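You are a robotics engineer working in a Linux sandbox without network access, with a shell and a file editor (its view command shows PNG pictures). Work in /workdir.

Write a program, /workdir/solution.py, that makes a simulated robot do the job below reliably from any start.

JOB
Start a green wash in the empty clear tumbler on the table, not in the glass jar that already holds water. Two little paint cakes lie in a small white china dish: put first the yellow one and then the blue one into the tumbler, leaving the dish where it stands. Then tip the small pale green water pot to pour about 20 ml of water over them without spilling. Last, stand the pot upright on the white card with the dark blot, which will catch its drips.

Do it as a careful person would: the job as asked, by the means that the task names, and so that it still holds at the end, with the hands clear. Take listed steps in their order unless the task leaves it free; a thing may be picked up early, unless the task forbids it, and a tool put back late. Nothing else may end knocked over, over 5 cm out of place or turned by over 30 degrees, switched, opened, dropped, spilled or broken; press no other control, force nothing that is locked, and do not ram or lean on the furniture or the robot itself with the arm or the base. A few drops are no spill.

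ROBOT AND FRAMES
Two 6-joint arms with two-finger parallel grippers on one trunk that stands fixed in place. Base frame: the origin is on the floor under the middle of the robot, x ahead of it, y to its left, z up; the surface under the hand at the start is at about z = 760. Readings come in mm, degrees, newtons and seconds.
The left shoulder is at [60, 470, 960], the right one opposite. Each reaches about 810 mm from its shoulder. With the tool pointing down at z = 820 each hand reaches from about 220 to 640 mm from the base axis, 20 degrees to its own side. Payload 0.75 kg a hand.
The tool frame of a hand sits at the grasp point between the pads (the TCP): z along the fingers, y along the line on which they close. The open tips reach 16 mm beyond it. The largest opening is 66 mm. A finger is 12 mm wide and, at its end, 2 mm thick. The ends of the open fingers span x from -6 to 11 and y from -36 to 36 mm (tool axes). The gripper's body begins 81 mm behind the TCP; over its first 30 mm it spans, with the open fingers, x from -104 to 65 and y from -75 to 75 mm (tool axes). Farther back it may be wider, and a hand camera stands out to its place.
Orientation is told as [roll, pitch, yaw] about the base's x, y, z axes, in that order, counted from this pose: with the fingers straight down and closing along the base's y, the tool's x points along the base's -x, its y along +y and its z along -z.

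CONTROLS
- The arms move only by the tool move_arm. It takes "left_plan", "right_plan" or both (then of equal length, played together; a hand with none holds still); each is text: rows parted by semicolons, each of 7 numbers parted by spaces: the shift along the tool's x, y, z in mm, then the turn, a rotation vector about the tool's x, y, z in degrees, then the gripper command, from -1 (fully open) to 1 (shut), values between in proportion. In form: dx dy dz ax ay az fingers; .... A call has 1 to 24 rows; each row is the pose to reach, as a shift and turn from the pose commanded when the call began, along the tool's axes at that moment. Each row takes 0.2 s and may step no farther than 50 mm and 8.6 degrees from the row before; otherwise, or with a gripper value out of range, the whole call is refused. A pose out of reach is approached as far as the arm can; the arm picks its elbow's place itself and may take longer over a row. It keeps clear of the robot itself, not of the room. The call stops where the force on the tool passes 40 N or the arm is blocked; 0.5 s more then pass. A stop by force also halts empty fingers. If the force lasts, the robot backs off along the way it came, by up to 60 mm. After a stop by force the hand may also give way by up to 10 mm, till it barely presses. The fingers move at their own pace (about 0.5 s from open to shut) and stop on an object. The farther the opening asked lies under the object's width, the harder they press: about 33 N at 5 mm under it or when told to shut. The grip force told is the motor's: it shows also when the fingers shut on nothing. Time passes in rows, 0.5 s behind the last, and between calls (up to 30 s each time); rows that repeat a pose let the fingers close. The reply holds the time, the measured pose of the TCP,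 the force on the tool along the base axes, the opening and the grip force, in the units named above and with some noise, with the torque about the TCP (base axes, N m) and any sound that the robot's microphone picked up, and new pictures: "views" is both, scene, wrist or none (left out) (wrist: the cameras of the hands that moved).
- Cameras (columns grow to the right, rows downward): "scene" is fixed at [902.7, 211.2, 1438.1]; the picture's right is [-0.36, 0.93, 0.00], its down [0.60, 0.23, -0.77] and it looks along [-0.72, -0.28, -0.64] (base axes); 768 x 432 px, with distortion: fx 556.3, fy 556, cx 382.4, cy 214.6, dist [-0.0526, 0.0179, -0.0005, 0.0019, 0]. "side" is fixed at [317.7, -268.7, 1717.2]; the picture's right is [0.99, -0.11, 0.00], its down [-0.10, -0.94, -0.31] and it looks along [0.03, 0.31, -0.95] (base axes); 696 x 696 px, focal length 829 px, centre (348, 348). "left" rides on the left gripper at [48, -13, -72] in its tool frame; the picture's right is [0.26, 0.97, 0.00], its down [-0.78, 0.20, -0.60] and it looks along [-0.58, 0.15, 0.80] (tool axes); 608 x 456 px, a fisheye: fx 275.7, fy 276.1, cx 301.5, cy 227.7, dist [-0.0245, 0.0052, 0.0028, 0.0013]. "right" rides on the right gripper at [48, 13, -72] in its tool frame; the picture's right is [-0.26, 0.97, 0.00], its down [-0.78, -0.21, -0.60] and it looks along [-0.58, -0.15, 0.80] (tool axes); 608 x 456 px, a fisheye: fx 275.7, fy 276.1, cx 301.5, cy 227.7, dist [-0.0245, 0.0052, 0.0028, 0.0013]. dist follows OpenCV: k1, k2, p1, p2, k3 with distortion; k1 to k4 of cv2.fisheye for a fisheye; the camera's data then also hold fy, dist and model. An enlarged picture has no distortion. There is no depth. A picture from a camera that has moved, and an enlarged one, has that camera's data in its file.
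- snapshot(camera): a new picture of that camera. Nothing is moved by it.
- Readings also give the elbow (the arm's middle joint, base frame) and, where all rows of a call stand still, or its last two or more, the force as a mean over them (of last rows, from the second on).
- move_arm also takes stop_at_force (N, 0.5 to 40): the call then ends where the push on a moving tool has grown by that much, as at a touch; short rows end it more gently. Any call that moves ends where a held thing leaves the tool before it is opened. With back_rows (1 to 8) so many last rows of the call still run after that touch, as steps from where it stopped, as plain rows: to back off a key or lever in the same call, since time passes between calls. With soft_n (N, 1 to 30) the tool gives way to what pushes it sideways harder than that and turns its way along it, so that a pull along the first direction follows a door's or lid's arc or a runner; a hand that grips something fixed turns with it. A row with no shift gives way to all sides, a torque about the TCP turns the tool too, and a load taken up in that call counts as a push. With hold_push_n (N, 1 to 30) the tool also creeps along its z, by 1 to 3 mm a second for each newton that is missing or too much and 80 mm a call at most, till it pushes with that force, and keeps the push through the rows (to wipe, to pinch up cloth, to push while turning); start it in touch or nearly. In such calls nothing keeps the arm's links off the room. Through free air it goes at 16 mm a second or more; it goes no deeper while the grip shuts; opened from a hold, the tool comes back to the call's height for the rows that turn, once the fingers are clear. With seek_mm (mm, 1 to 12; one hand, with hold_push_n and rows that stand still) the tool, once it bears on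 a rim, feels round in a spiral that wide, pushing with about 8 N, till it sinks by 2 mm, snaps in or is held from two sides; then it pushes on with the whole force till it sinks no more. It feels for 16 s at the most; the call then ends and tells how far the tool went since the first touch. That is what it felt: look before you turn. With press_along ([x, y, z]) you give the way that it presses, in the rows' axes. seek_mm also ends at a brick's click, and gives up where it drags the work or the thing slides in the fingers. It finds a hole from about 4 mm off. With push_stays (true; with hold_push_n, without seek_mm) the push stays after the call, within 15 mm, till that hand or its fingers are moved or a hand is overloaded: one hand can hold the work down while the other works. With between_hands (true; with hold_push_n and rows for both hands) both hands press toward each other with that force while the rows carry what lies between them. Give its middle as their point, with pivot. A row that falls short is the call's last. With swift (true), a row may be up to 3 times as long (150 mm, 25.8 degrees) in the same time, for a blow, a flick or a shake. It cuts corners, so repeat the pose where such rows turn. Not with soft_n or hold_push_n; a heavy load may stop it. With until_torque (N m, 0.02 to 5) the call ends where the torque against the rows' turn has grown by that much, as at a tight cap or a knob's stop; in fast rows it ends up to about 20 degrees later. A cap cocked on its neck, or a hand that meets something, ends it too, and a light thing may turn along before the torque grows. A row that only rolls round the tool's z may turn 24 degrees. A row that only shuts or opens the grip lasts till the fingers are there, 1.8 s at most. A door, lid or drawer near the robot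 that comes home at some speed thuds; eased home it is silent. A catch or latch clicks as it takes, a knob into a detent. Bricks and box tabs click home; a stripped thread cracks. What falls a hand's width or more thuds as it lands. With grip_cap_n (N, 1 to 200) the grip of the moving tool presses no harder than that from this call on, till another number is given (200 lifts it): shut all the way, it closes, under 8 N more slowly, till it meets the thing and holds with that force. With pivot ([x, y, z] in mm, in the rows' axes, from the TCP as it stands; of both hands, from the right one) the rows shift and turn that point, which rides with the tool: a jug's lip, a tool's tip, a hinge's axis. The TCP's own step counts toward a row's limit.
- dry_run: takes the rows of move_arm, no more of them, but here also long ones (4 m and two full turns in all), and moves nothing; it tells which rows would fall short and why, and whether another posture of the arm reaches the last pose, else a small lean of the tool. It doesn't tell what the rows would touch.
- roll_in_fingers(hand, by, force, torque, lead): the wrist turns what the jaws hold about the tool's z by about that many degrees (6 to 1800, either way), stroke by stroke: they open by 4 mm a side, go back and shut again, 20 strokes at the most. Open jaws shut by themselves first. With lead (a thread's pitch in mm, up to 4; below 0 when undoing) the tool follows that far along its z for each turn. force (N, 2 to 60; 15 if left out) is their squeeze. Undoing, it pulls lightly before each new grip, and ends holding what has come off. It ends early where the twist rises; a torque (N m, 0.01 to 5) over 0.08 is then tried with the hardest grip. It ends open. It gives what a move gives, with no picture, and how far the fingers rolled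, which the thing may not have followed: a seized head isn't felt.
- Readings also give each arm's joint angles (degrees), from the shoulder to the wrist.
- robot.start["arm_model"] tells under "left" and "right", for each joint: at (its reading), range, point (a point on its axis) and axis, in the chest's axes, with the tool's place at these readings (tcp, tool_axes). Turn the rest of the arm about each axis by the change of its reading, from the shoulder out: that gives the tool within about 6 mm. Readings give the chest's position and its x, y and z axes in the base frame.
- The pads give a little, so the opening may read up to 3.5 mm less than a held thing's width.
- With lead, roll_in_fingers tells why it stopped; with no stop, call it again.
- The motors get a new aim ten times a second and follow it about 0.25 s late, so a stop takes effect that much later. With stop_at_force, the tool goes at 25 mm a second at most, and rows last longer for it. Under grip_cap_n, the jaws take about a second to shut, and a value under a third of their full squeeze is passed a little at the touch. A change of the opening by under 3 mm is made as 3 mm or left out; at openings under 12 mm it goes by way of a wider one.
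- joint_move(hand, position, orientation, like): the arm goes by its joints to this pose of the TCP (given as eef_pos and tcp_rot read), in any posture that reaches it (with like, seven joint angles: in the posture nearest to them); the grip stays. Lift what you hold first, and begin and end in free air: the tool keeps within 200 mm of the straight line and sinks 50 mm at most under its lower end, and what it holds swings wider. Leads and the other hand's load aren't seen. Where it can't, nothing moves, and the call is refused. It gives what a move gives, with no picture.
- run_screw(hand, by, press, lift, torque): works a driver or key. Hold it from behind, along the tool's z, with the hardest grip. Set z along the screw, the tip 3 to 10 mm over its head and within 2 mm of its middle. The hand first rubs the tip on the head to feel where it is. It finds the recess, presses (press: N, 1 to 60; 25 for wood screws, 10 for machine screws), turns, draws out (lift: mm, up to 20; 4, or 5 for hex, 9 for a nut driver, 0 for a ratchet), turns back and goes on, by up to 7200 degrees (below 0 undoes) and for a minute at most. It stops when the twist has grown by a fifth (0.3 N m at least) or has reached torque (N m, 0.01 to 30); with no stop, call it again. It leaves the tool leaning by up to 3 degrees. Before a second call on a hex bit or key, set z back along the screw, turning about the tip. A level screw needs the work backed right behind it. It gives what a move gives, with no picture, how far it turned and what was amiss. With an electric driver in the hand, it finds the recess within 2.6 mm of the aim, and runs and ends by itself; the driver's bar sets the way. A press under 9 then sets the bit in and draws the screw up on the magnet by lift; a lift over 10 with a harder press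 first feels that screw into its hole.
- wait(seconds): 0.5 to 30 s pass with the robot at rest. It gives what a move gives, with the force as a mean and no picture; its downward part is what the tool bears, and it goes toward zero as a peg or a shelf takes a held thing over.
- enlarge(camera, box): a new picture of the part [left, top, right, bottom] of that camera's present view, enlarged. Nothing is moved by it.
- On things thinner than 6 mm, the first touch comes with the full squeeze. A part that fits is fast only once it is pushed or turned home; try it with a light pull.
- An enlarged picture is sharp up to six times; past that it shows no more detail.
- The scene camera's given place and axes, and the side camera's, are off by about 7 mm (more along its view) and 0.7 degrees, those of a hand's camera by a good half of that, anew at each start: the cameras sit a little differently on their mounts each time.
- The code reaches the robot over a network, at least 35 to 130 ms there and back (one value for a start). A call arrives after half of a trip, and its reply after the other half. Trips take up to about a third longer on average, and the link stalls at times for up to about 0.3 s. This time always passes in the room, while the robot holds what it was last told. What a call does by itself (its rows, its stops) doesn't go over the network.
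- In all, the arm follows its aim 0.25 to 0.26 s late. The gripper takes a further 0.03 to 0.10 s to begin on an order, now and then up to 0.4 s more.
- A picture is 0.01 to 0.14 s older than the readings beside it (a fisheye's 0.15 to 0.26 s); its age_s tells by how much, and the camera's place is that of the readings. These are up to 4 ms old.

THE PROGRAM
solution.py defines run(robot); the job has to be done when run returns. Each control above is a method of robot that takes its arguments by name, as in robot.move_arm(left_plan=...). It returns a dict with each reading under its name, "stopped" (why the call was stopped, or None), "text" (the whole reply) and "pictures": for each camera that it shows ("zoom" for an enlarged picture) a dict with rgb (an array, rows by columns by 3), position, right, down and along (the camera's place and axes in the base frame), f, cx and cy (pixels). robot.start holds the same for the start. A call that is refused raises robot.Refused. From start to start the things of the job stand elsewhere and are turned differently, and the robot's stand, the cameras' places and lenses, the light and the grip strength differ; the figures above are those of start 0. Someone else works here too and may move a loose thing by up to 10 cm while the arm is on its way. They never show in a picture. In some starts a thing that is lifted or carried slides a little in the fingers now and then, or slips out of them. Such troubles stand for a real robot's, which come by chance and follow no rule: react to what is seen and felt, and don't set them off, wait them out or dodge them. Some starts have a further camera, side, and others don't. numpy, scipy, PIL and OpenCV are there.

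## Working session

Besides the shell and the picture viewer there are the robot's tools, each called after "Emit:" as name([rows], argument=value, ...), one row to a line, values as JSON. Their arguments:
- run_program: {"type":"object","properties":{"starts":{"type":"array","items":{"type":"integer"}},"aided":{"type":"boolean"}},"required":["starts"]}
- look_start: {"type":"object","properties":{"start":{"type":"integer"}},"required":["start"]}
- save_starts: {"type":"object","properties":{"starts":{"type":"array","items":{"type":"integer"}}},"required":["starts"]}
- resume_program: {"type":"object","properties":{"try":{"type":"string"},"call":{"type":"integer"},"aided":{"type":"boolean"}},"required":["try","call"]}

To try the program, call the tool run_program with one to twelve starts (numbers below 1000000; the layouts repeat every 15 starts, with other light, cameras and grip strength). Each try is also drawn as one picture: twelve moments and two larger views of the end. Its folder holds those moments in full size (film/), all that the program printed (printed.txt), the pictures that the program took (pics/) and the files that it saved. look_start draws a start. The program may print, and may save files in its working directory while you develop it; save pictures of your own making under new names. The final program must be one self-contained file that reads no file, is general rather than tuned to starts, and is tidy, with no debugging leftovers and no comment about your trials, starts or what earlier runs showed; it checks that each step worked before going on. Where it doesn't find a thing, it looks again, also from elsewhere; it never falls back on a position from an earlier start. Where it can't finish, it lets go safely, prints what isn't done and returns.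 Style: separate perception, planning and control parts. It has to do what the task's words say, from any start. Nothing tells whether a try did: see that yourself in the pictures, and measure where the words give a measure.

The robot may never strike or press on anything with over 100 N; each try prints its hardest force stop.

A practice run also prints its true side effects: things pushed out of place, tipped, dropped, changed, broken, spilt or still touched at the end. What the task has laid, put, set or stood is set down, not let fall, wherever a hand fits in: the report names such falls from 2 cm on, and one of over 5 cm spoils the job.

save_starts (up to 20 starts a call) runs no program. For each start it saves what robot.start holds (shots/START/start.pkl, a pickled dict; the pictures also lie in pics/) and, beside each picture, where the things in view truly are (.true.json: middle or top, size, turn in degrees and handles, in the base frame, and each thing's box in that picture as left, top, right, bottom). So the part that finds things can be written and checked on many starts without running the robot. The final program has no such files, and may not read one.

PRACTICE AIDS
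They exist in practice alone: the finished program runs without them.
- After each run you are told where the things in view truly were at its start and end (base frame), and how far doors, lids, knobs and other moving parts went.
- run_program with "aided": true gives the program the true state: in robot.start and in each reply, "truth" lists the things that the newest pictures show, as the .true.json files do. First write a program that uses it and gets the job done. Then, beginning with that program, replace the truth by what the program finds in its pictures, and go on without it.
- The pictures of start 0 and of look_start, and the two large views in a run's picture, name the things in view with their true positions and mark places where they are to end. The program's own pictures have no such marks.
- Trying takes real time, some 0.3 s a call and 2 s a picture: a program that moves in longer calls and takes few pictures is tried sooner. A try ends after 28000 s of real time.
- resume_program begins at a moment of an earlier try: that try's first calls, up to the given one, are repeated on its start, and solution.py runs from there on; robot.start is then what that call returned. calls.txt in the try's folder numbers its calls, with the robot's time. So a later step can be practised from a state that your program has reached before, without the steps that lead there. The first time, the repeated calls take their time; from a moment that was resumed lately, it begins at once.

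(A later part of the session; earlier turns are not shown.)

```bash
cd /workdir && cat src/j_plan.py src/k_ctrl.py
```

```text
# ======================================================================================
# Planning: taking a cake and letting it into the tumbler
# ======================================================================================

SIDE_PLAY = 4.0
RELEASE_PLAY = 2.5
WALL_MARGIN = 2.5
HOVER = 22.0


def grip_risks(cake, other, places, axes, width):
    """Places for the fingertips round a cake, for given tool axes, and the risk of a miss at each."""
    down = unit(axes[:, 1] * axes[2, 1] - UP)
    along = np.cross(axes[:, 1], down)
    half_length, half_height = (np.abs(way @ cake[:3, :3]) @ CAKE_HALF for way in (along, down))
    offset, aside, bite = (grid.ravel() for grid in np.meshgrid(
        np.arange(-11, 11.1, 1.0), np.arange(-1.5, 1.6, 0.75), np.arange(3, 7.1, 0.75)))
    tips = (cake[:3, 3] + offset[:, None] * along + aside[:, None] * axes[:, 1]
            + (bite - half_height)[:, None] * down)
    shape = np.vstack([finger_corners(width + play, np.arange(0, 25, 4)).reshape(-1, 3) for play in (0, 2 * SIDE_PLAY)])
    points = tips[:, None] + (np.vstack([shape, shape * [1, -1, 1]]) - TIP_MIDDLE) @ axes.T
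    margins = [clearance(points, places).min(1) + 2.0, bite - 2.5, half_length - np.abs(offset),
               SIDE_PLAY - np.abs(aside)]
    if other is not None:
        margins.append(cake_distance(other, points).min(1))
    return tips, np.exp(-np.array(margins)).sum(0) + 0.002 * np.abs(offset)


def plan_cake_grip(model, cake, other, places):
    """The tool pose in which to shut the fingers on a cake, and the cake's width between them."""
    options = []
    for axis in np.flatnonzero(np.abs(cake[2, :3]) < 0.65):
        width = 2 * CAKE_HALF[axis]
        for sign, roll, slant in itertools.product((1, -1), (0.0, 0.5), range(-30, 31, 6)):
            closing = unit(sign * cake[:3, axis] * [1, 1, 1 - roll])
            forward = turn(closing * slant) @ unit(closing * closing[2] - UP)
            axes = np.c_[np.cross(closing, forward), closing, forward]
            grip = tool_at(cake[:3, 3], axes)
            path = model.trace(straight(grip, grip @ pose(-UP * HOVER), shifted(grip, UP * 110), step=30), margin=3)
            if path is not None:
                tips, risks = grip_risks(cake, other, places, axes, width)
                cost = risks.min() + 0.2 * discomfort(path) + 0.002 * abs(slant) + 0.1 * roll + 0.15 * (width > 20)
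                options.append((cost, tool_at(tips[risks.argmin()], axes), width))
    for cost, grip, width in sorted(options, key=lambda option: option[0]):
        hand = hand_points(width + 2 * SIDE_PLAY)
        way = [grip, grip @ pose(-UP * HOVER)]
        if cost < 6 and least_clearance(way, hand[hand[:, 2] < -15], places) > 6:
            return grip, width
    raise Trouble("the fingers find no room to take the cake")


def lies_on(upper, lower):
    """Whether one cake rests on the other."""
    surface = apply(upper, box_points(-CAKE_HALF, CAKE_HALF, 2))
    return upper[2, 3] > lower[2, 3] + 3 and cake_distance(lower, surface).min() < 3


def cake_in_hand(tool, cake):
    """A gripped cake on the tool, squared up by the pads: its pose, with z as it was upward, and its corners."""
    held = inverse(tool) @ cake
    across = held[:3, np.abs(held[1, :3]).argmax()]
    held = pose(held[:3, 3] * [1, 0, 1], swing_to(across, [0, np.sign(across[1]), 0]) @ held[:3, :3])
    upward = np.abs(cake[2, :3]).argmax()
    return pose(held[:3, 3], swing_to(UP, held[:3, upward] * np.sign(cake[2, upward]))), apply(held, CAKE_CORNERS)


def deepest_entry(xy, axes, points):
    """The pose with these axes that brings the points, which ride on the tool, deepest into the tumbler."""
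    rim = TUMBLER_INSIDE[-1, 1]
    offsets = (np.indices((25, 25)).reshape(2, -1).T - 12) * 1.25
    entries = np.c_[offsets, np.full(len(offsets), rim)]
    shape = (points - TIP_MIDDLE) @ axes.T
    depth = np.full(len(entries), -20.0)
    for step in 48 * 0.5 ** np.arange(8):
        at = (entries + (depth + step)[:, None] * axes[:, 2])[:, None] + shape
        wall = radius_at(TUMBLER_INSIDE, at[..., 2]) - np.hypot(at[..., 0], at[..., 1])
        depth += step * (np.maximum(at[..., 2] - rim, wall).min(1) > WALL_MARGIN)
    best = depth.argmax()
    return tool_at(on_table(xy) + entries[best] + depth[best] * axes[:, 2], axes)


def backed_out(tool, points, height):
    """The pose drawn back along the fingers till all the points that ride on it are at the height."""
    return tool @ pose(UP * (height - apply(tool, points)[:, 2].min()) / tool[2, 2])


def plan_release(model, like, held, width, places):
    """The lowest pose in the tumbler in which the fingers can still open. Held: the cake's corners on the tool."""
    xy, gap = places["tumbler"], width + 2 * RELEASE_PLAY
    fingers = finger_corners(gap, np.arange(0, 70, 2.5))[:, 2:].reshape(-1, 3)
    points = np.vstack([fingers, fingers * [1, -1, 1], held])
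    options = []
    for spin in (0, 90, -90, 150, -150):
        for slant in range(0, 52, 3):
            axes = slanted(model.radial(xy), slant, spin)
            if model.joints(tool_at(on_table(xy, TUMBLER_HEIGHT) + 20 * axes[:, 2], axes), margin=2) is None:
                continue
            tool = deepest_entry(xy, axes, points)
            path = model.trace(straight(tool, backed_out(tool, points, TRAVEL_Z), step=20), margin=3)
            if path is not None and least_clearance([tool], BODY, places) > 5:
                fall = apply(tool, held)[:, 2].mean() - TABLE_Z - TUMBLER_INSIDE[0, 1]
                options.append((fall + 2 * discomfort(path) + abs(spin) / 60 + abs(path[0, 5] - like[5]) / 200, tool))
                break
    if not options:
        raise Trouble("the tumbler is out of reach")
    return min(options, key=lambda option: option[0])[1]


# ======================================================================================
# Planning: taking, tipping and standing the pot
# ======================================================================================

POT_WIDTH = 2 * POT_OUTSIDE[:, 0].max()
POT_GRIPS = ((41.0, 27.0), (46.0, 31.0), (35.0, 25.0))
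LIP_OVERHANG, STANDOFF, RIM_MARGIN = 14.0, 82.0, 10.0


def pot_in_hand(slant, height):
    """The pot's pose on a tool that takes its belly aslant, with the hand camera above its mouth."""
    return inverse(pose([-3.0, 0.0, height], slanted(0, slant, 180)))


def laden_points(held):
    return np.vstack([hand_points(POT_WIDTH), apply(held, POT_POINTS)])


def upright_axes(held, azimuth, tilt=0.0, side=1, lean=0.0):
    """Tool axes, facing the azimuth, at which the held pot is tilted by so much.

    The tilt comes mostly from a roll of the wrist to one side; a share of it, the lean, flattens the tool.
    """
    own = angle_between(held[:3, 2], -UP)
    slant = own + lean * tilt
    s, t = np.radians([own, slant])
    roll = np.arccos(np.clip((np.cos(np.radians(tilt)) - np.cos(s) * np.cos(t)) / (np.sin(s) * np.sin(t)), -1, 1))
    return slanted(azimuth, slant, 180 - azimuth_of(held[:3, 2]) + side * np.degrees(roll))


def standing_tool(held, foot, azimuth):
    """The tool pose at which the held pot stands upright with its foot at a point."""
    axes = upright_axes(held, azimuth)
    return pose(foot - axes @ held[:3, 3], axes)


def standing_options(model, held, foot, places):
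    """(cost, azimuth, tool pose) for the ways in which a hand can be at a standing pot."""
    hand, options = hand_points(FULL_GAP), []
    for azimuth in model.radial(foot) + np.arange(-120, 121, 8):
        tool = standing_tool(held, foot, azimuth)
        path = model.trace(straight(tool, raised(tool, hand), step=25), margin=3)
        if path is not None:
            room = least_clearance([tool], hand, without(places, "pot"))
            if room > 7:
                options.append((discomfort(path) + np.exp((7 - room) / 6), azimuth, tool))
    return sorted(options, key=lambda option: option[0])


def lip_of(pot):
    """The lowest point of a tilted pot's lip, and the level way that the water runs off it."""
    low = unit(-pot[2, :3] * [1, 1, 0])
    return apply(pot, POT_OUTSIDE[-1, 0] * low + POT_MOUTH[1] * UP), unit(pot[:3, 2] * [1, 1, 0])


def pouring_tools(held, xy, style, tilts):
    """Tool poses for these tilts, as low as the tumbler's rim allows.

    The upright pot is beside the tumbler. Before any water runs its lip is past the tumbler's
    middle, because the water clings to the lip and curls back under the pot.
    """
    azimuth, side, lean = style
    points, tools = laden_points(held), []
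    for tilt in tilts:
        lip, way = lip_of(pose(np.zeros(3), upright_axes(held, azimuth, max(tilt, 1.0), side, lean)) @ held)
        aim = on_table(xy) + LIP_OVERHANG * way - np.interp(tilt, [0, 34], [STANDOFF, 0]) * heading(azimuth)
        tool = pose(aim - lip, upright_axes(held, azimuth, tilt, side, lean))
        at = apply(tool, points) - on_table(xy)
        beside = np.maximum(np.hypot(at[:, 0], at[:, 1]) - TUMBLER_OUTSIDE[-1, 0] - RIM_MARGIN, 0)
        tools.append(shifted(tool, UP * np.max(TUMBLER_OUTSIDE[-1, 1] + RIM_MARGIN - 0.7 * beside - at[:, 2])))
    return tools


def stream_clearance(tool, held):
    """How far the hand stays from the falling water."""
    lip, way = lip_of(tool @ held)
    at = apply(tool, hand_points(POT_WIDTH)) - lip
    at = at[at[:, 2] < 3] * [1, 1, 0]
    return np.linalg.norm(at - np.clip(at @ way, 0, 10)[:, None] * way, axis=1).min(initial=50.0)


def pouring_options(model, held, places, tilt):
    """(cost, style, tool pose with the pot upright) for the ways in which an arm can tip the pot so far."""
    xy, tilts, options = places["tumbler"], np.linspace(0, tilt + 3, 12), []
    for side, lean in itertools.product((1, -1), (0.0, 0.08, 0.16, 0.24)):
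        facing_x = pouring_tools(held, xy, (0.0, side, lean), tilts)
        if tilt_of(facing_x[-1] @ held) < tilt + 2 or min(stream_clearance(tool, held) for tool in facing_x[7:]) < 10:
            continue
        fall = np.mean([lip_of(tool @ held)[0][2] for tool in facing_x[7:]]) - TABLE_Z - TUMBLER_HEIGHT
        for azimuth in model.radial(xy) + np.arange(-96, 97, 8):
            about_tumbler = pose(on_table(xy), about_z(azimuth)) @ pose(-on_table(xy))
            tools = [about_tumbler @ tool for tool in facing_x]
            path = model.trace(tools, margin=3)
            if path is not None and least_clearance(tools[::2], BODY, without(places, "pot")) > 8:
                options.append((discomfort(path) + fall / 30, (azimuth, side, lean), tools[0]))
    return sorted(options, key=lambda option: option[0])


def plan_carry(model, held, start, goal, places):
    """(cost, postures) that take the pot, nearly upright and as low as may be, to over or under a tool pose."""
    points = laden_points(held)
    for height in (CARRY_Z, TRAVEL_Z):
        ends = [model.joints(at_height(tool, points, height), margin=-2) for tool in (start, goal)]
        if any(q is None for q in ends):
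            continue
        tools = [at_height(model.tool(q), points, height) for q in np.linspace(*ends, 11)]
        tilt = max(tilt_of(tool @ held) for tool in tools[1:])
        if tilt < 20 and least_clearance(tools, points, without(places, "pot")) > 11:
            path = model.trace(straight(start, *tools, step=20), margin=-4)
            if path is not None:
                return tilt / 30 + (height - CARRY_Z) / 100, path
    return None


def next_option(model, held, start, options, places):
    """(cost, choice, tool pose, postures) of the best of the options that the pot can be carried to, or None."""
    best = None
    for cost, choice, goal in options:
        if best is not None and cost > best[0]:
            break
        carry = plan_carry(model, held, start, goal, places)
        if carry is not None and (best is None or cost + carry[0] < best[0]):
            best = (cost + carry[0], choice, goal, carry[1])
    return best


def plan_pot_grip(model, places, tilt, to_card):
    """(cost, pot on the tool, azimuth) of the best grip for a pour to this tilt and the card, as asked, or None."""
    best = None
    for rank, grip in enumerate(POT_GRIPS):
        held = pot_in_hand(*grip)
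        stages = [pouring_options(model, held, places, tilt)] if tilt else []
        if to_card:
            stages.append(standing_options(model, held, on_table(places["card"], CARD_THICKNESS), places))
        if not all(stages):
            continue
        for cost, azimuth, tool in standing_options(model, held, on_table(places["pot"]), places):
            cost += 0.3 * rank
            if best is not None and cost + sum(options[0][0] for options in stages) > best[0]:
                break
            for options in stages:
                step = next_option(model, held, tool, options, places)
                if step is None:
                    break
                cost, tool = cost + step[0], step[2]
            else:
                best = (cost, held, azimuth) if best is None or cost < best[0] else best
    return best


# ======================================================================================
# Control
# ======================================================================================

ROW_MM, ROW_DEGREES, ROW_SECONDS, MOST_ROWS = 49.0, 8.4, 0.2, 24
LEARNT_MISS = np.array([4, 4, 4, 0.8, 0.8, 0.8])
PARKING = np.array([260.0, 480.0, 1045.0])


class Servo:
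    """Brings one soft-jointed arm to joint angles, as its motors read them.

    A joint stands still till its command leads it by some angle. The commands allow for this
    friction, for the sag under the arm's weight, and for a bias that is learnt from every move.
    """

    def __init__(self, robot, side):
        self.robot, self.side = robot, side
        self.linkage = Linkage(robot.start, side)
        self.reading = robot.start
        self.gap = FULL_GAP
        self.bias = np.zeros(6)
        self.command = self.command_for(self.joints)

    def read(self, name):
        return self.reading[f"{self.side}_{name}"]

    @property
    def read_pose(self):
        axes = Rotation.from_euler("xyz", self.read("tcp_rot"), degrees=True).as_matrix() @ TOOL_DOWN
        return pose(self.read("eef_pos"), axes)

    @property
    def joints(self):
        rough = self.linkage.from_reading(self.read("joint angles"))
        fine = self.linkage.joints(self.read_pose, margin=-15)
        return fine if fine is not None and np.abs(fine - rough).max() < 1 else rough

    def command_for(self, q, way=0):
        """The commanded pose under which joints that move in these directions (-1, 0 or 1) come to q."""
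        stretch = (self.linkage.distance(self.linkage.wrist(q)) - 450) / 100
        friction = np.array([0.12, 1.1 + 0.14 * stretch, 0.45, 0.07, 0.16, 0.07])
        sag = np.array([0, -1.19 - 0.3 * stretch, -0.22, 0, -0.12, 0])
        return nudged(self.linkage.tool(q + sag + friction * way), self.bias)

    def send(self, commands, **options):
        """Plays commanded poses, a row or more for each. Returns whether they ran to their end."""
        tools = [self.command]
        for tool in commands:
            last = tools[-1]
            count = int(np.max(np.divide(pose_gap(last, tool), (ROW_MM, ROW_DEGREES)))) + 1
            tools += [blend(last, tool, k / count) for k in range(1, count + 1)]
        for first in range(1, len(tools), MOST_ROWS):
            steps = [inverse(tools[first - 1]) @ tool for tool in tools[first:first + MOST_ROWS]]
            rows = [[*step[:3, 3], *turn_of(step[:3, :3]), 1 - 2 * self.gap / FULL_GAP] for step in steps]
            plan = ";".join(" ".join(f"{n:.3f}" for n in row) for row in rows)
            self.reading = self.robot.move_arm(**{f"{self.side}_plan": plan}, **options)
            if self.reading["stopped"]:
                self.command = self.command_for(self.joints)
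                return False
        self.command = tools[-1]
        return True

    def play(self, path, **options):
        """Plays joint angles, one set a row, and learns from where the arm comes to rest."""
        commands, anchor, way = [], self.joints, np.zeros(6)
        for q in path:
            moved = np.abs(q - anchor) > 0.06
            way, anchor = np.where(moved, np.sign(q - anchor), way), np.where(moved, q, anchor)
            commands.append(self.command_for(q, way))
        if not self.send(commands + commands[-1:], **options):
            return False
        wanted, reached = self.linkage.tool(path[-1]), self.read_pose
        miss = np.r_[wanted[:3, 3] - reached[:3, 3], turn_of(wanted[:3, :3] @ reached[:3, :3].T)]
        self.bias += 0.5 * np.clip(miss, -LEARNT_MISS, LEARNT_MISS)
        return True

    def follow(self, path, pace=200.0, turn_pace=35.0, **options):
        """Moves through joint waypoints, starting and ending softly. Paces are the highest speeds a second."""
        path = np.vstack([self.joints, path])
        path = np.vstack([np.linspace(a, b, int(np.abs(b - a).max() / 2) + 1, endpoint=False)
                          for a, b in zip(path, path[1:])] + [path[-1]])
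        tools = [self.linkage.tool(q) for q in path]
        gaps = np.array([pose_gap(a, b) for a, b in zip(tools, tools[1:])])
        seconds = np.maximum(np.max(gaps / [pace, turn_pace], axis=1), np.abs(np.diff(path, axis=0)).max(1) / 50)
        clock = np.r_[0, np.cumsum(seconds + 1e-6)]
        rows = max(2, int(np.ceil(1.5 * clock[-1] / ROW_SECONDS)))
        calls = -(-rows // (MOST_ROWS - 2))
        part = np.linspace(0, 1, -(-rows // calls) + 1)[1:]
        for call in range(calls):
            times = (call + part * part * (3 - 2 * part)) * clock[-1] / calls
            if not self.play(np.array([np.interp(times, clock, q) for q in path.T]).T, **options):
                return False
        return True

    def relax(self, rows=1, **options):
        """Takes the strain off the joints, so that they don't creep on."""
        return self.send([self.command_for(self.joints)] * rows, **options)


class Arm(Servo):
    """An arm that knows where its tool truly is, by locating its hand camera on the table map."""

    def __init__(self, robot, side):
        super().__init__(robot, side)
        self.view = View(robot.start["pictures"][side])
        self.view.balance()
        self.mount = self.told_mount = inverse(self.read_pose) @ self.view.told
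        self.model = self.linkage
        self.outward = np.array([1, np.sign(self.linkage.shoulder[1]), 1])
        self.table = None
        self.located = False
        self.parked = False
        self.held, self.load, self.least_gap = None, np.zeros((0, 3)), 0.0

    @property
    def pose(self):
        return self.model.tool(self.joints)

    @property
    def points(self):
        """Points on the hand and on what it holds, in the tool frame."""
        return np.vstack([hand_points(self.read("finger_gap")), self.load])

    @property
    def holding(self):
        return self.gap == 0 and self.read("finger_gap") > self.least_gap

    def calibrate(self, views):
        """Finds how the camera sits on the hand, from its views with open fingers."""
        self.mount = calibrate_mount(views, self.told_mount)
        for view in views:
            view.pose = view.told @ inverse(self.told_mount) @ self.mount
            view.hidden = hand_shadow(view, view.pose @ inverse(self.mount), FULL_GAP)

    def believe(self, view):
        """Corrects the arm's model by a view whose true pose is known."""
        self.model = self.linkage.corrected(view.told @ inverse(self.told_mount), view.pose @ inverse(self.mount))

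    def look(self):
        """A view from the hand at rest, located on the table map where that can be done."""
        self.relax(rows=2, views="wrist")
        view = View(self.reading["pictures"][self.side])
        view.pose, view.gain = self.pose @ self.mount, self.view.gain
        view.hidden = hand_shadow(view, self.pose, self.read("finger_gap"))
        if len(self.load):
            view.hidden |= shadow(view, self.pose, [self.load])
        view.balance()
        self.view = view
        self.located = self.table is not None and (self.table.locate(view) or self.table.locate(view, search=70))
        if self.located:
            self.believe(view)
        return view

    def enlarge(self, point, radius):
        """An enlarged view of what lies round a point of the last view."""
        half = max(radius / self.view.mm_per_pixel(point), 40)
        middle = np.clip(self.view.project(point), 10, self.view.size - 10)
        box = np.r_[np.maximum(middle - half, 0), np.minimum(middle + half, self.view.size)]
        zoom = View(self.robot.enlarge(camera=self.side, box=[int(n) for n in box])["pictures"]["zoom"])
        zoom.pose, zoom.gain = self.view.pose @ inverse(self.view.told) @ zoom.told, self.view.gain
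        zoom.hidden = hand_shadow(zoom, self.view.pose @ inverse(self.mount), self.read("finger_gap"))
        return zoom

    def move(self, path, pace, turn_pace):
        if path is None:
            raise Trouble(f"a pose is out of the {self.side} arm's reach")
        self.parked = False
        if not self.follow(path, pace, turn_pace):
            raise Trouble(f"the {self.side} arm was stopped: {self.reading['stopped']}")

    def travel(self, q):
        """Swings to a posture, high above the things on the table."""
        path = None if q is None else route(self.model, self.joints, q, self.points)
        self.move(path, *((150, 35) if self.holding else (230, 40)))

    def glide(self, *tools, pace=100.0, turn_pace=30.0):
        """Moves the tool along straight lines through the poses."""
        self.move(self.model.trace(straight(self.pose, *tools), margin=-4), pace, turn_pace)

    def settle(self, tool, tolerance, tries=3):
        """Corrects the tool's pose till the fingertips are within the tolerance, or the tries are used up."""
        for _ in range(tries):
            if np.linalg.norm(apply(tool, TIP_MIDDLE) - apply(self.pose, TIP_MIDDLE)) < tolerance:
                return
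            self.glide(tool, pace=50)

    def rise(self, back=0.0):
        """Draws the hand back along its fingers by so much, and then up to the travel height."""
        if apply(self.pose, self.points)[:, 2].min() > TRAVEL_Z - 10:
            return
        drawn = self.pose @ pose(-UP * back)
        path = self.model.trace(straight(self.pose, drawn, raised(drawn, self.points)), margin=-4)
        if path is None:
            path = [self.joints]
            while apply(self.model.tool(path[-1]), self.points)[:, 2].min() < TRAVEL_Z:
                path.append(path[-1] - np.eye(6)[1])
        self.move(path, 100, 30)

    def park(self):
        """Takes the hand aside, out of the other's way and of the cameras' sight of the things."""
        if not self.parked:
            self.rise()
            self.travel(overhead(self.model, PARKING * self.outward))
            self.parked = True

    def shut(self, force):
        """Shuts the fingers and returns the gap that is left."""
        self.gap = 0.0
        self.send([self.command] * 6, grip_cap_n=force)
        return self.read("finger_gap")

    def lower(self, rest):
        """Lowers what the hand holds gently, to a little under the pose in which it rests."""
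        self.glide(shifted(rest, UP * 6), pace=60)
        self.settle(shifted(rest, UP * 6), 1.5)
        self.glide(shifted(rest, -UP * 2), pace=15)

    def open(self, gap=FULL_GAP):
        self.gap, self.held, self.load = gap, None, self.load[:0]
        self.send([self.command] * 4)
```

```bash
cd /workdir && cat v/n.sh; wc -l runs/045_start26/notes.txt; ls runs/045_start26; sed -n 1,110p runs/045_start26/notes.txt | cut -c1-200
```

```text
#!/bin/bash
# brief notes of a run: v/n.sh RUN [start]
for d in /workdir/runs/$1_start${2:-*}; do echo "$(basename $d) $(grep -E "level|POURED|TROUBLE|MOVED|STOP|SOUND|NOT LOC|INJECT" $d/notes.txt | sed 's/np.float..//g; s/ (array.*//; s/ wanted.*//' | cut -c1-80 | head -${3:-16} | tr '\n' ';')"; done
234 runs/045_start26/notes.txt
calls.txt
film
film.png
log.pkl
notes.txt
pics
printed.txt
solution.py
[0/0] ===== survey clock 0.0 cpu 0.61
[10/4] find [] {'dish': array([472., 151.]), 'tumbler': array([488.,   1.]), 'pot': array([ 543., -129.]), 'card': array([ 405., -224.])}
[10/4] LAYOUT 11 ['scene']
[10/4] ===== <lambda> clock 20.4 cpu 33.21
[12/6] rim white_edge [474.72 152.34] 37.03 1.0
[12/6] rescale 37.03
[13/8] rim white_edge [474.53 152.47] 36.96 1.0
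[15/11] rim white_edge [474.88 152.25] 36.99 0.92
[15/11] cake yellow [469.79 153.18 767.4 ] long [-0.01  1.    0.01] up [ 0.03 -0.01  1.  ] 0
[15/11] cake blue [480.29 142.06 775.26] long [ 0.02  1.   -0.01] up [0.2  0.   0.98] 0
[15/11] plan grip [480.   146.07 773.38] x [-0.   -0.99  0.1 ] z [-0.2  -0.1  -0.97] 16.0
[19/12] glide [484.45 148.26 794.81] miss [-0.54  1.05 -0.67] 0.61 F [4.8, -3.9, 4.8]
[20/14] rim white_edge [474.87 151.97] 36.9 1.0
[20/14] cake blue [480.08 142.07 775.68] long [ 0.02  1.   -0.  ] up [ 0.2  -0.    0.98] 0
[20/14] cake yellow [469.69 153.12 768.02] long [-0.01  1.   -0.01] up [0.02 0.01 1.  ] 0
[21/14] glide [481.61 146.97 782.54] miss [-1.19  0.76  0.01] 0.36 F [2.4, -1.5, 4.3]
[22/14] glide [481.61 146.97 782.54] miss [-0.08 -0.19 -0.9 ] 0.26 F [-17.9, 10.9, 1.4]
[23/14] glide [479.79 146.07 773.77] miss [-0.32  1.02  0.48] 0.11 F [5.7, -2.6, 4.5]
[24/14] glide [479.79 146.07 773.77] miss [ 0.49 -0.36  0.5 ] 0.25 F [-17.4, 9.7, 2.1]
[25/14] shut 14.9 tips [481.56 144.35 773.88]
[26/14] glide [481.56 144.35 788.88] miss [ 0.65 -0.07  1.11] 0.37 F [-2.6, 1.2, -8.5]
[26/14] plan set down [482.21 144.28 811.75] [545.34 121.87 809.52] [545.34 121.87 762.52]
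[27/14] glide [482.21 144.28 811.75] miss [ 0.6  -0.7   0.25] 0.0 F [-1.8, 0.9, -8.6]
[28/14] STOP stopped in row 5 (left hand): the held thing left the tool; the commanded pose is now the measured one
[28/14] TROUBLE the left arm was stopped: stopped in row 5 (left hand): the held thing left the tool; the commanded pose is now the measured one
[30/14] open 18.1 tips [518.65 130.86 810.04]
[32/14] open 65.9 tips [520.93 132.31 881.32]
[32/14] RECOVERED
[35/16] rim white_edge [475.63 151.84] 37.0 1.0
[37/19] rim white_edge [475.75 151.74] 36.99 0.96
[37/19] cake yellow [467.54 153.16 768.05] long [-0.03  1.   -0.01] up [0.06 0.01 1.  ] 0
[37/19] cake blue [466.32 172.94 780.95] long [ 0.55  0.46 -0.7 ] up [ 0.84 -0.33  0.44] 0
[37/19] plan grip [468.32 150.19 766.86] x [-0.03  1.   -0.  ] z [-0.06 -0.   -1.  ] 16.0
[40/20] glide [469.66 150.23 788.82] miss [-0.74  0.56 -0.48] 0.29 F [3.9, -3.9, 4.9]
[41/22] rim white_edge [475.92 151.69] 36.87 0.96
[41/22] cake yellow [467.64 153.14 767.88] long [-0.04  1.    0.02] up [ 0.05 -0.01  1.  ] 0
[41/22] cake blue [466.31 172.97 781.  ] long [ 0.55  0.47 -0.69] up [ 0.84 -0.33  0.44] 0
[42/22] glide [469.06 149.19 776.59] miss [ 1.53  0.11 -0.34] 0.44 F [4.1, -2.4, 5.4]
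[43/22] glide [469.06 149.19 776.59] miss [-0.34  0.02  0.18] 0.2 F [-6.5, 5.6, -3.0]
[44/22] glide [468.51 149.17 767.61] miss [-0.89  0.93  0.97] 0.13 F [3.3, -2.5, 5.9]
[45/22] glide [468.51 149.17 767.61] miss [-0.16  0.71  0.36] 0.18 F [-15.0, 11.5, 4.5]
[46/22] shut 14.7 tips [468.45 149.48 767.76]
[47/22] glide [468.45 149.48 782.76] miss [ 1.22 -1.41 -0.4 ] 0.3 F [-2.6, 2.2, -8.1]
[48/22] plan release [495.69  -7.21 816.26] x [-0.65  0.71 -0.26] z [ 0.17 -0.19 -0.97]
[50/24] rim dark_line [487.19   1.38] 38.67 0.98
[50/24] plan release [496.32  -8.48 816.1 ] x [-0.64  0.7  -0.31] z [ 0.21 -0.23 -0.95]
[51/24] glide [484.84   4.07 868.42] miss [-0.71 -0.36 -1.21] 0.41 F [24.8, -26.2, 0.9]
[52/25] rim dark_line [487.23   1.44] 38.68 0.86
[53/25] glide [493.43  -5.22 829.41] miss [ 0.3   0.77 -0.18] 0.19 F [-14.6, 14.4, 2.1]
[54/25] glide [496.35  -8.41 816.1 ] miss [-0.46  0.3  -0.57] 0.14 F [-22.0, 24.1, -0.5]
[55/25] open 20.8 tips [496.14  -8.78 814.42]
[56/25] glide [484.87   4.13 868.42] miss [ 0.46  0.64 -1.5 ] 0.34 F [23.3, -23.7, -0.4]
[58/25] open 65.9 tips [486.02   3.99 884.33]
[60/26] rim dark_line [487.55   0.98] 39.12 0.74
[60/27] paint yellow 442.91
[60/27] ===== <lambda> clock 164.1 cpu 64.08
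[62/29] spots blue [array([469.84, 172.55])]
[64/31] rim white_edge [475.47 151.62] 36.98 0.96
[66/34] rim white_edge [475.63 151.53] 37.01 0.92
[66/34] cake blue [475.04 166.52 778.88] long [ 0.98  0.16 -0.11] up [ 0.15 -0.99 -0.08] 0
[66/34] cake yellow None 0
[66/34] plan grip [475.07 166.32 781.42] x [ 0.99  0.15 -0.  ] z [-0.01  0.08 -1.  ] 8.0
[70/35] glide [475.34 164.55 803.34] miss [-1.01  1.44  0.03] 0.17 F [1.8, -1.8, 4.7]
[71/37] rim white_edge [475.72 151.3 ] 36.93 1.0
[71/37] cake blue [471.34 166.45 786.07] long [0.81 0.12 0.58] up [-0.23  0.97  0.11] 0
[71/37] cake yellow None 0
[72/37] glide [471.53 165.18 801.81] miss [ 0.73 -0.54 -0.63] 0.31 F [9.7, -6.5, -6.5]
[73/37] glide [471.42 165.91 792.84] miss [-0.18  0.12 -0.67] 0.26 F [3.3, -3.4, 5.6]
[74/37] shut 0.0 tips [470.43 167.6  788.96]
[75/37] open 16.0 tips [469.97 168.24 788.55]
[75/37] TROUBLE the fingers missed the blue cake
[78/37] open 65.9 tips [472.32 163.83 884.35]
[78/37] RECOVERED
[81/39] spots blue [array([469.84, 171.55])]
[83/41] rim white_edge [475.61 151.4 ] 36.97 0.96
[85/44] rim white_edge [475.36 151.7 ] 37.09 0.94
[85/44] cake blue [474.47 166.62 780.55] long [ 0.98  0.15 -0.11] up [ 0.14 -0.99 -0.08] 0
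[85/44] cake yellow None 0
[85/44] plan grip [474.5  166.42 783.08] x [0.99 0.14 0.  ] z [-0.01  0.08 -1.  ] 8.0
[89/45] glide [474.76 164.62 805.  ] miss [-0.74  0.69 -1.94] 0.55 F [4.0, -3.1, 5.7]
[90/47] rim white_edge [475.64 151.27] 36.94 1.0
[90/47] cake blue [470.42 165.33 782.59] long [0.81 0.14 0.57] up [-0.25  0.96  0.11] 0
[90/47] cake yellow None 0
[91/47] glide [470.61 164.04 798.28] miss [-1.15 -0.05  0.19] 0.19 F [18.9, -13.9, -4.2]
[92/47] glide [470.5  164.78 789.31] miss [ 0.11  0.87 -0.26] 0.13 F [-2.9, 2.4, 4.8]
[93/47] shut 1.1 tips [471.48 165.01 788.77]
[94/47] open 16.0 tips [471.35 165.1  788.56]
[94/47] TROUBLE the fingers missed the blue cake
[97/47] open 65.9 tips [473.26 162.51 883.07]
[97/47] RECOVERED
[100/49] spots blue [array([469.84, 172.55])]
[102/51] rim white_edge [475.44 151.68] 36.98 0.94
[104/54] rim white_edge [475.31 151.73] 37.02 0.98
[104/54] cake blue [474.66 166.35 779.76] long [ 0.98  0.15 -0.1 ] up [ 0.15 -0.99  0.  ] 0
[104/54] cake yellow None 0
[104/54] plan grip [474.66 166.35 782.14] x [-0.99 -0.15  0.  ] z [ 0. -0. -1.] 8.0
[107/55] glide [474.65 166.4  804.14] miss [-2.8   1.74 -1.88] 0.6 F [-2.3, 0.7, 5.3]
[108/57] rim white_edge [475.61 151.42] 36.94 1.0
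[108/57] cake blue [471.04 165.47 783.2 ] long [0.86 0.11 0.5 ] up [-0.2   0.97  0.14] 0
[108/57] cake yellow None 0
[109/57] glide [471.04 165.5  798.86] miss [-0.12  1.12 -1.49] 0.26 F [-3.4, 3.1, 3.3]
[110/57] glide [471.04 165.5  798.86] miss [0.54 0.14 1.92] 0.28 F [-9.6, 6.9, -4.7]
[111/57] glide [471.04 165.5  798.86] miss [0.28 0.01 1.01] 0.23 F [8.4, -5.3, -0.6]
[112/57] glide [471.04 165.48 789.86] miss [-1.42  0.42 -1.89] 0.13 F [0.5, 0.6, 4.6]
[113/57] glide [471.04 165.48 789.86] miss [ 0.68 -1.03  0.39] 0.32 F [-10.3, 6.6, -2.9]
[114/57] shut 0.4 tips [472.53 163.93 791.75]
[115/57] open 16.4 tips [472.75 163.84 791.94]
[115/57] TROUBLE the fingers missed the blue cake
[118/57] open 65.5 tips [475.45 161.6  882.62]
[118/57] RECOVERED
```

```bash
cd /workdir && sed -n 110,234p runs/045_start26/notes.txt | cut -c1-170 | grep -v glide; cat src/e_cake.py; cat dev/load.py
```

```text
[118/57] RECOVERED
[120/59] spots blue [array([469.84, 171.55])]
[122/61] rim white_edge [475.4  151.62] 36.95 0.94
[124/64] rim white_edge [475.36 151.54] 36.92 0.96
[124/64] cake blue [474.77 166.14 779.31] long [ 0.98  0.14 -0.1 ] up [ 0.15 -0.99  0.01] 0
[124/64] cake yellow None 0
[124/64] plan grip [474.77 166.15 781.73] x [-0.99 -0.15  0.  ] z [ 0.   -0.01 -1.  ] 8.0
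[128/67] rim white_edge [475.56 151.52] 36.91 0.92
[128/67] cake blue [474.94 166.15 779.01] long [ 0.98  0.15 -0.12] up [ 0.15 -0.99  0.01] 0
[128/67] cake yellow None 0
[132/67] shut 7.1 tips [474.12 166.5  779.94]
[134/67] plan release [493.86  -6.07 810.1 ] x [-0.65  0.71 -0.26] z [ 0.17 -0.19 -0.97]
[136/69] rim dark_line [487.29   1.36] 38.67 0.96
[136/69] plan release [493.62  -5.66 810.1 ] x [-0.65  0.71 -0.26] z [ 0.17 -0.19 -0.97]
[138/70] rim dark_line [487.23   1.34] 38.62 1.0
[141/70] open 13.2 tips [493.97  -6.03 807.33]
[144/70] open 65.5 tips [483.33   4.97 886.53]
[146/71] rim dark_line [487.18   0.58] 39.15 0.74
[146/72] paint blue 251.07
[146/72] ===== pour clock 371.6 cpu 128.09
[149/75] pot [ 543.45 -129.73  760.  ] tilt 0.0 sup 0.77 from guess [ 0.51 -0.95  0.  ] 0.0
[149/75] level 33.5 0
[152/78] pot [ 543.31 -130.12  760.  ] tilt 0.0 sup 0.97 from guess [-0.14 -0.39  0.  ] 0.0
[154/80] pot [ 543.42 -130.    760.  ] tilt 0.0 sup 0.98 from guess [0.11 0.11 0.  ] 0.0
[156/80] shut 46.2 tips [ 548.07 -119.71  777.22]
[158/83] pot [ 544.04 -129.52  804.43] tilt 0.4 sup 0.82 from guess [ 0.47 -1.01  0.23] 0.72
[158/83] plan set down [ 548.5  -120.05  897.05] [369.37  10.86 896.88] [369.37  10.86 776.88]
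[159/83] STOP stopped in row 9 (right hand): the held thing left the tool; the commanded pose is now the measured one
[159/83] TROUBLE the right arm was stopped: stopped in row 9 (right hand): the held thing left the tool; the commanded pose is now the measured one
[161/83] open 18.1 tips [ 550.93 -119.14  870.04]
[163/83] open 65.9 tips [ 546.61 -133.17  881.36]
[163/83] RECOVERED
[166/86] pot [ 545.11 -118.48  760.  ] tilt 0.0 sup 0.83 from guess [-2.81 11.46  0.  ] 0.0
[169/89] pot [ 545.05 -119.    760.  ] tilt 0.0 sup 0.84 from guess [-0.06 -0.52  0.  ] 0.0
[171/91] pot [ 545.08 -118.79  760.  ] tilt 0.0 sup 0.83 from guess [0.03 0.2  0.  ] 0.0
[174/91] shut 46.0 tips [ 547.83 -109.3   777.92]
[176/94] pot [ 545.1  -117.38  805.21] tilt 0.41 sup 0.82 from guess [0.24 0.28 0.33] 0.58
[176/94] plan set down [ 549.12 -108.8   897.67] [369.32   9.78 897.5 ] [369.32   9.78 777.5 ]
[184/95] open 65.9 tips [369.72  10.16 778.47]
[186/95] open 65.9 tips [371.45  11.3  885.22]
[186/95] TROUBLE the tumbler is out of reach with this grip
[188/95] open 65.9 tips [371.5   11.69 886.72]
[188/95] RECOVERED
[191/98] pot [367.99   0.97 760.  ] tilt 0.0 sup 0.85 from guess [-1.55  0.76  0.  ] 0.0
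[194/101] pot [367.85   0.93 760.  ] tilt 0.0 sup 0.97 from guess [-0.14 -0.04  0.  ] 0.0
[196/103] pot [367.96   0.89 760.  ] tilt 0.0 sup 0.92 from guess [ 0.11 -0.03  0.  ] 0.0
[199/103] shut 46.0 tips [371.14 -10.49 779.02]
[201/106] pot [371.75  -0.06 806.12] tilt 0.52 sup 0.91 from guess [1.39 2.34 1.22] 0.48
[203/109] pot [447.15  69.35 808.86] tilt 1.02 sup 0.93 from guess [-0.22  0.05  0.27] 0.25
[204/109] tip (np.float64(-54.97940523038648), 1, 0.08) to 0 got 0.4 lip [455.07  89.66 903.77] clock 541.5
[205/110] rim dark_line [487.54  -0.37] 38.84 0.84
[205/111] pot [448.72  70.7  849.33] tilt 0.36 sup 0.92 from guess [ 0.23 -0.05  0.1 ] 0.06
[206/111] tip (np.float64(-54.97940523038648), 1, 0.08) to 42.55 got 42.69 lip [472.38  -2.19 897.87] clock 549.2
[207/112] rim dark_line [487.79   0.89] 38.71 0.93
[207/113] pot [526.07   3.33 872.11] tilt 43.09 sup 0.76 from guess [-0.02  0.48  0.17] 0.15
[208/113] tip (np.float64(-54.97940523038648), 1, 0.08) to 78.64 got 78.22 lip [473.75   6.57 870.01] clock 556.8
[209/115] pot [526.15 -17.56 878.79] tilt 78.37 sup 0.8 from guess [-0.61  0.25 -0.37] 0.17
[211/115] tip (np.float64(-54.97940523038648), 1, 0.08) to 0 got 0.19 lip [425.8   68.3  907.51] clock 571.7
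[212/117] pot [446.41  72.24 853.87] tilt 0.65 sup 0.95 from guess [ 0.79 -0.4   0.49] 0.21
[212/117] level 13.62 0
[212/117] POURED 19.88 fill 33.5 tilt 78.4 hb 4.39
[212/117] ===== put_on_card clock 572.7 cpu 179.89
[213/120] pot [446.24  72.17 854.17] tilt 0.56 sup 0.94 from guess [-0.35 -0.08 -0.33] 0.1
[213/120] plan set down [452.11  63.11 897.49] [394.17 -69.45 897.43] [394.17 -69.45 777.43]
[221/121] open 65.9 tips [394.21 -70.81 778.13]
[223/121] open 65.9 tips [397.31 -73.12 885.29]
[223/121] TROUBLE the card is out of reach with this grip
[225/121] open 65.9 tips [397.2  -73.54 886.11]
[225/121] RECOVERED
[228/124] pot [389.15 -59.64 760.  ] tilt 0.0 sup 0.88 from guess [-0.99  1.25  0.  ] 0.0
[231/127] pot [388.9  -59.59 760.  ] tilt 0.0 sup 0.98 from guess [-0.25  0.05  0.  ] 0.0
[233/129] pot [388.88 -59.81 760.  ] tilt 0.0 sup 0.94 from guess [-0.02 -0.22  0.  ] 0.0
[235/129] shut 46.0 tips [386.08 -50.48 777.03]
[237/132] pot [388.8  -58.86 805.49] tilt 0.63 sup 0.78 from guess [-0.24  0.22  0.04] 0.81
[239/134] card [ 401.06 -221.7 ] 3 0.8
[239/135] pot [ 404.22 -225.03  808.36] tilt 0.87 sup 0.75 from guess [-0.28 -0.8   0.32] 0.6
[241/137] card [ 401.06 -221.7 ] 3 0.84
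[241/138] pot [ 396.43 -223.15  776.87] tilt 0.44 sup 0.72 from guess [-0.1   0.22 -0.08] 0.22
[244/138] open 65.9 tips [ 399.69 -210.94  776.66]
[247/141] pot [ 401.21 -219.9   760.  ] tilt 0.0 sup 0.73 from guess [-0.94  1.    0.  ] 0.0
[247/141] card [ 401.06 -221.7 ] 3 0.9
[247/141] ===== withdraw clock 670.9 cpu 206.57
[249/141] open 65.9 tips [ 360.09 -248.44  880.88]
[249/141] RECOVERED
# ======================================================================================
# Perception: the paint cakes
# ======================================================================================

CAKE_HALF = np.array([12.0, 8.0, 4.0])
CAKE_CORNERS = (np.indices((2, 2, 2)).reshape(3, -1).T * 2 - 1) * CAKE_HALF
LABEL_FRAME = np.array([[sx * x, sy * y, CAKE_HALF[2]] for sx in (-1, 1) for sy in (-1, 1)
                        for x, y in ((10.25, 4.9), (9.85, 5.7), (9.05, 6.1))])
OTHER_COLOUR = {"yellow": "blue", "blue": "yellow"}


def cake_mask(view, colour):
    """Pixels of a cake's own colour, without the glow that it casts on white china."""
    r, g, b = np.moveaxis(view.colours(1.0), -1, 0)
    strength, least = (g - b, 0.55) if colour == "yellow" else (b - r, 0.3)
    likely = paint(view, colour) > 0.5
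    if likely.sum() < 20:
        return likely
    hue = (g > 0.7 * r) & (b < 0.6 * g) if colour == "yellow" else b > 1.2 * g
    mask = (hue & (strength > least * np.percentile(strength[likely], 80))).astype(np.uint8)
    return cv2.morphologyEx(mask, cv2.MORPH_CLOSE, np.ones((9, 9))) > 0


def thinned(pixels, most=120):
    return np.asarray(pixels[::len(pixels) // most + 1], float)


def cake_marks(view, colour, near, radius):
    """Of the largest patch of a cake's colour near a point: its outline, which of that is a
    free edge, and the pixels of the dark frame printed on it. None if there is no such patch."""
    pixel = view.mm_per_pixel(near)
    outlines = cv2.findContours(cake_mask(view, colour).astype(np.uint8), cv2.RETR_EXTERNAL, cv2.CHAIN_APPROX_NONE)[0]
    outlines = [o for o in outlines if np.linalg.norm(o[:, 0].mean(0) - view.project(near)) * pixel < radius]
    outline = max(outlines, key=cv2.contourArea, default=None)
    if outline is None or cv2.contourArea(outline) * pixel ** 2 < 60:
        return None
    patch = cv2.fillPoly(np.zeros(view.hidden.shape, np.uint8), [outline], 1)
    inside = cv2.distanceTransform(patch, cv2.DIST_L2, 3) * pixel > 0.8
    light = view.colours(1.0)[..., 1 if colour == "yellow" else 2]
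    width = 2 * int(0.8 / pixel) + 1
    dark = inside & (light < 0.75 * cv2.morphologyEx(light, cv2.MORPH_CLOSE, np.ones((width, width))))
    covers = cake_mask(view, OTHER_COLOUR[colour]) | view.hidden
    outline = thinned(outline[:, 0])
    away = sample(cv2.distanceTransform((~covers).astype(np.uint8), cv2.DIST_L2, 3), outline[None])[0]
    return outline, (away * pixel > 1.5) & view.shows(outline), thinned(np.argwhere(dark)[:, ::-1], 200)


def beyond_hull(corners, pixels):
    """How far pixels lie outside the convex hull of some corners (below 0 inside)."""
    hull = corners[cv2.convexHull(corners.astype(np.float32), returnPoints=False)[:, 0]]
    along = unit(np.roll(hull, -1, 0) - hull)
    normals = np.c_[along[:, 1], -along[:, 0]]
    return np.max(pixels @ normals.T - np.sum(hull * normals, 1), axis=1)


def fit_cake(views, colour, near, radius=45.0):
    """The pose of a cake near a point, from two or more close views, or None.

    Its sides may be too dark to show their colour, so the outline may run anywhere between
    that of the upper face and that of the whole cake.
    """
    seen = [(view, *marks) for view in views if (marks := cake_marks(view, colour, near, radius))]
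    if len(seen) < 2:
        return None

    def misfit(change, start):
        cake = nudged(start, change)
        corners = apply(cake, CAKE_CORNERS - 0.15 * np.sign(CAKE_CORNERS))
        axis = np.abs(start[2, :3]).argmax()
        upper = CAKE_CORNERS[:, axis] * start[2, axis] > 0
        gaps = []
        for view, outline, free, frame in seen:
            pixels, pixel = view.project(corners), view.mm_per_pixel(near)
            whole, face = beyond_hull(pixels, outline), beyond_hull(pixels[upper], outline)
            gaps.append(pixel * (np.maximum(whole, 0) + free * (np.minimum(face, 0) + 0.1 * np.minimum(whole, 0))))
            gaps.append(pixel * beyond_hull(view.project(apply(cake, LABEL_FRAME)), frame))
        return np.concatenate(gaps + [change / 30])

    flat = seen[0][0].on_plane(seen[0][1], near[2])[:, :2]
    middle, sides, angle = cv2.minAreaRect(flat.astype(np.float32))
    yaw = turn(UP * (angle + 90 * (sides[0] < sides[1])))
    lies = [[0, 0, 0], [0, 0, 90], *(sign * np.array(lie) for sign in (1, -1)
                                     for lie in ([35, 0, 0], [90, 0, 0], [0, 35, 0], [0, 80, 0]))]
    starts = [pose([*middle, near[2]], yaw @ turn(lie)) for lie in lies]
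    fits = [(least_squares(misfit, np.zeros(6), args=(start,), bounds=(-40, 40), loss="cauchy", f_scale=0.5,
                           max_nfev=25), start) for start in starts]
    fit, start = min(fits, key=lambda pair: pair[0].cost)
    return nudged(start, fit.x) if np.percentile(np.abs(fit.fun[:-6]), 70) < 0.8 else None


def paint_within(view, colour, middle, radius):
    """Square millimetres of a cake's colour that a view shows on a level disc."""
    sheet = Sheet(middle[:2] - radius, middle[:2] + radius)
    flat, seen = sheet.lay(view, paint(view, colour), middle[2])
    return np.sum(flat * seen * (sheet.away(middle[:2]) < radius))


import sys,time,pickle,glob,os
sys.path.insert(0,'/workdir/dev')
from mont import mont
for _f in sorted(glob.glob('/workdir/src/*.py')): exec(compile(open(_f).read(),_f,'exec'))
np.set_printoptions(suppress=True,precision=2,linewidth=200)
STARTS=[0,3,7,12,14,19,20,26]
def rpose(r,h): return pose(r[h+'_eef_pos'],Rotation.from_euler('xyz',r[h+'_tcp_rot'],degrees=True).as_matrix()@TOOL_DOWN)
def getlog(s):
    L=pickle.load(open(f'/workdir/runs/007_start{s}/log.pkl','rb'))
    for l in L: l['v']=View(l['pic'])
    return L
def located(s):
    f=f'/workdir/v/loc{s}.pkl'; L=getlog(s)
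    if not os.path.exists(f):
        for l in L:
            if not l['zoom']: l['v'].balance()
        t=time.time()
        hands=[[l['v'] for l in L if l['cam']==h and l['tag'] in('survey','start')][::-1] for h in('left','right')]
        M,placed=map_table([l['v'] for l in L if l['tag']=='clear'],hands); print(s,'map',len(placed),'of',6+sum(l['tag']=='clear' for l in L),round(time.time()-t,1))
        for k,l in enumerate(L):
            v=l['v']
            if l['tag'].endswith('w'):
                ref=hands[l['cam']=='right'][0]; v.pose=v.told@inverse(ref.told)@ref.pose
                t=time.time();ok=M.locate(v); ok or print('   ',l['tag'],ok,getattr(v,'info',0),round(time.time()-t,1))
            if l['zoom']: p=L[k-1]['v']; v.pose=p.pose@inverse(p.told)@v.told; v.gain=p.gain
        pickle.dump([(l['v'].pose,l['v'].gain) for l in L],open(f,'wb'))
    for l,(p,g) in zip(L,pickle.load(open(f,'rb'))): l['v'].pose=p; l['v'].gain=g
    return L
def gettruth(s): return {t['name']:t for t in pickle.load(open(f'/workdir/runs/007_start{s}/log.pkl','rb'))[0]['read']['truth']}
from plot import plot
def runlog(run,s):
    LOG,k=pickle.load(open(glob.glob(f'/workdir/runs/{run:03d}_start{s}/log.pkl')[0],'rb'))
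    for l in LOG:
        v=View.__new__(View); v.__dict__.update(l['view']); l['v']=v
        if v.hidden is not None and v.hidden.ndim==1: v.hidden=np.unpackbits(v.hidden)[:v.rgb.shape[0]*v.rgb.shape[1]].reshape(v.rgb.shape[:2])>0
    return LOG,k
def show(ims,cols,size=None): cv2.imwrite('/workdir/v/a.png',mont(ims,cols,size)[...,::-1])
```

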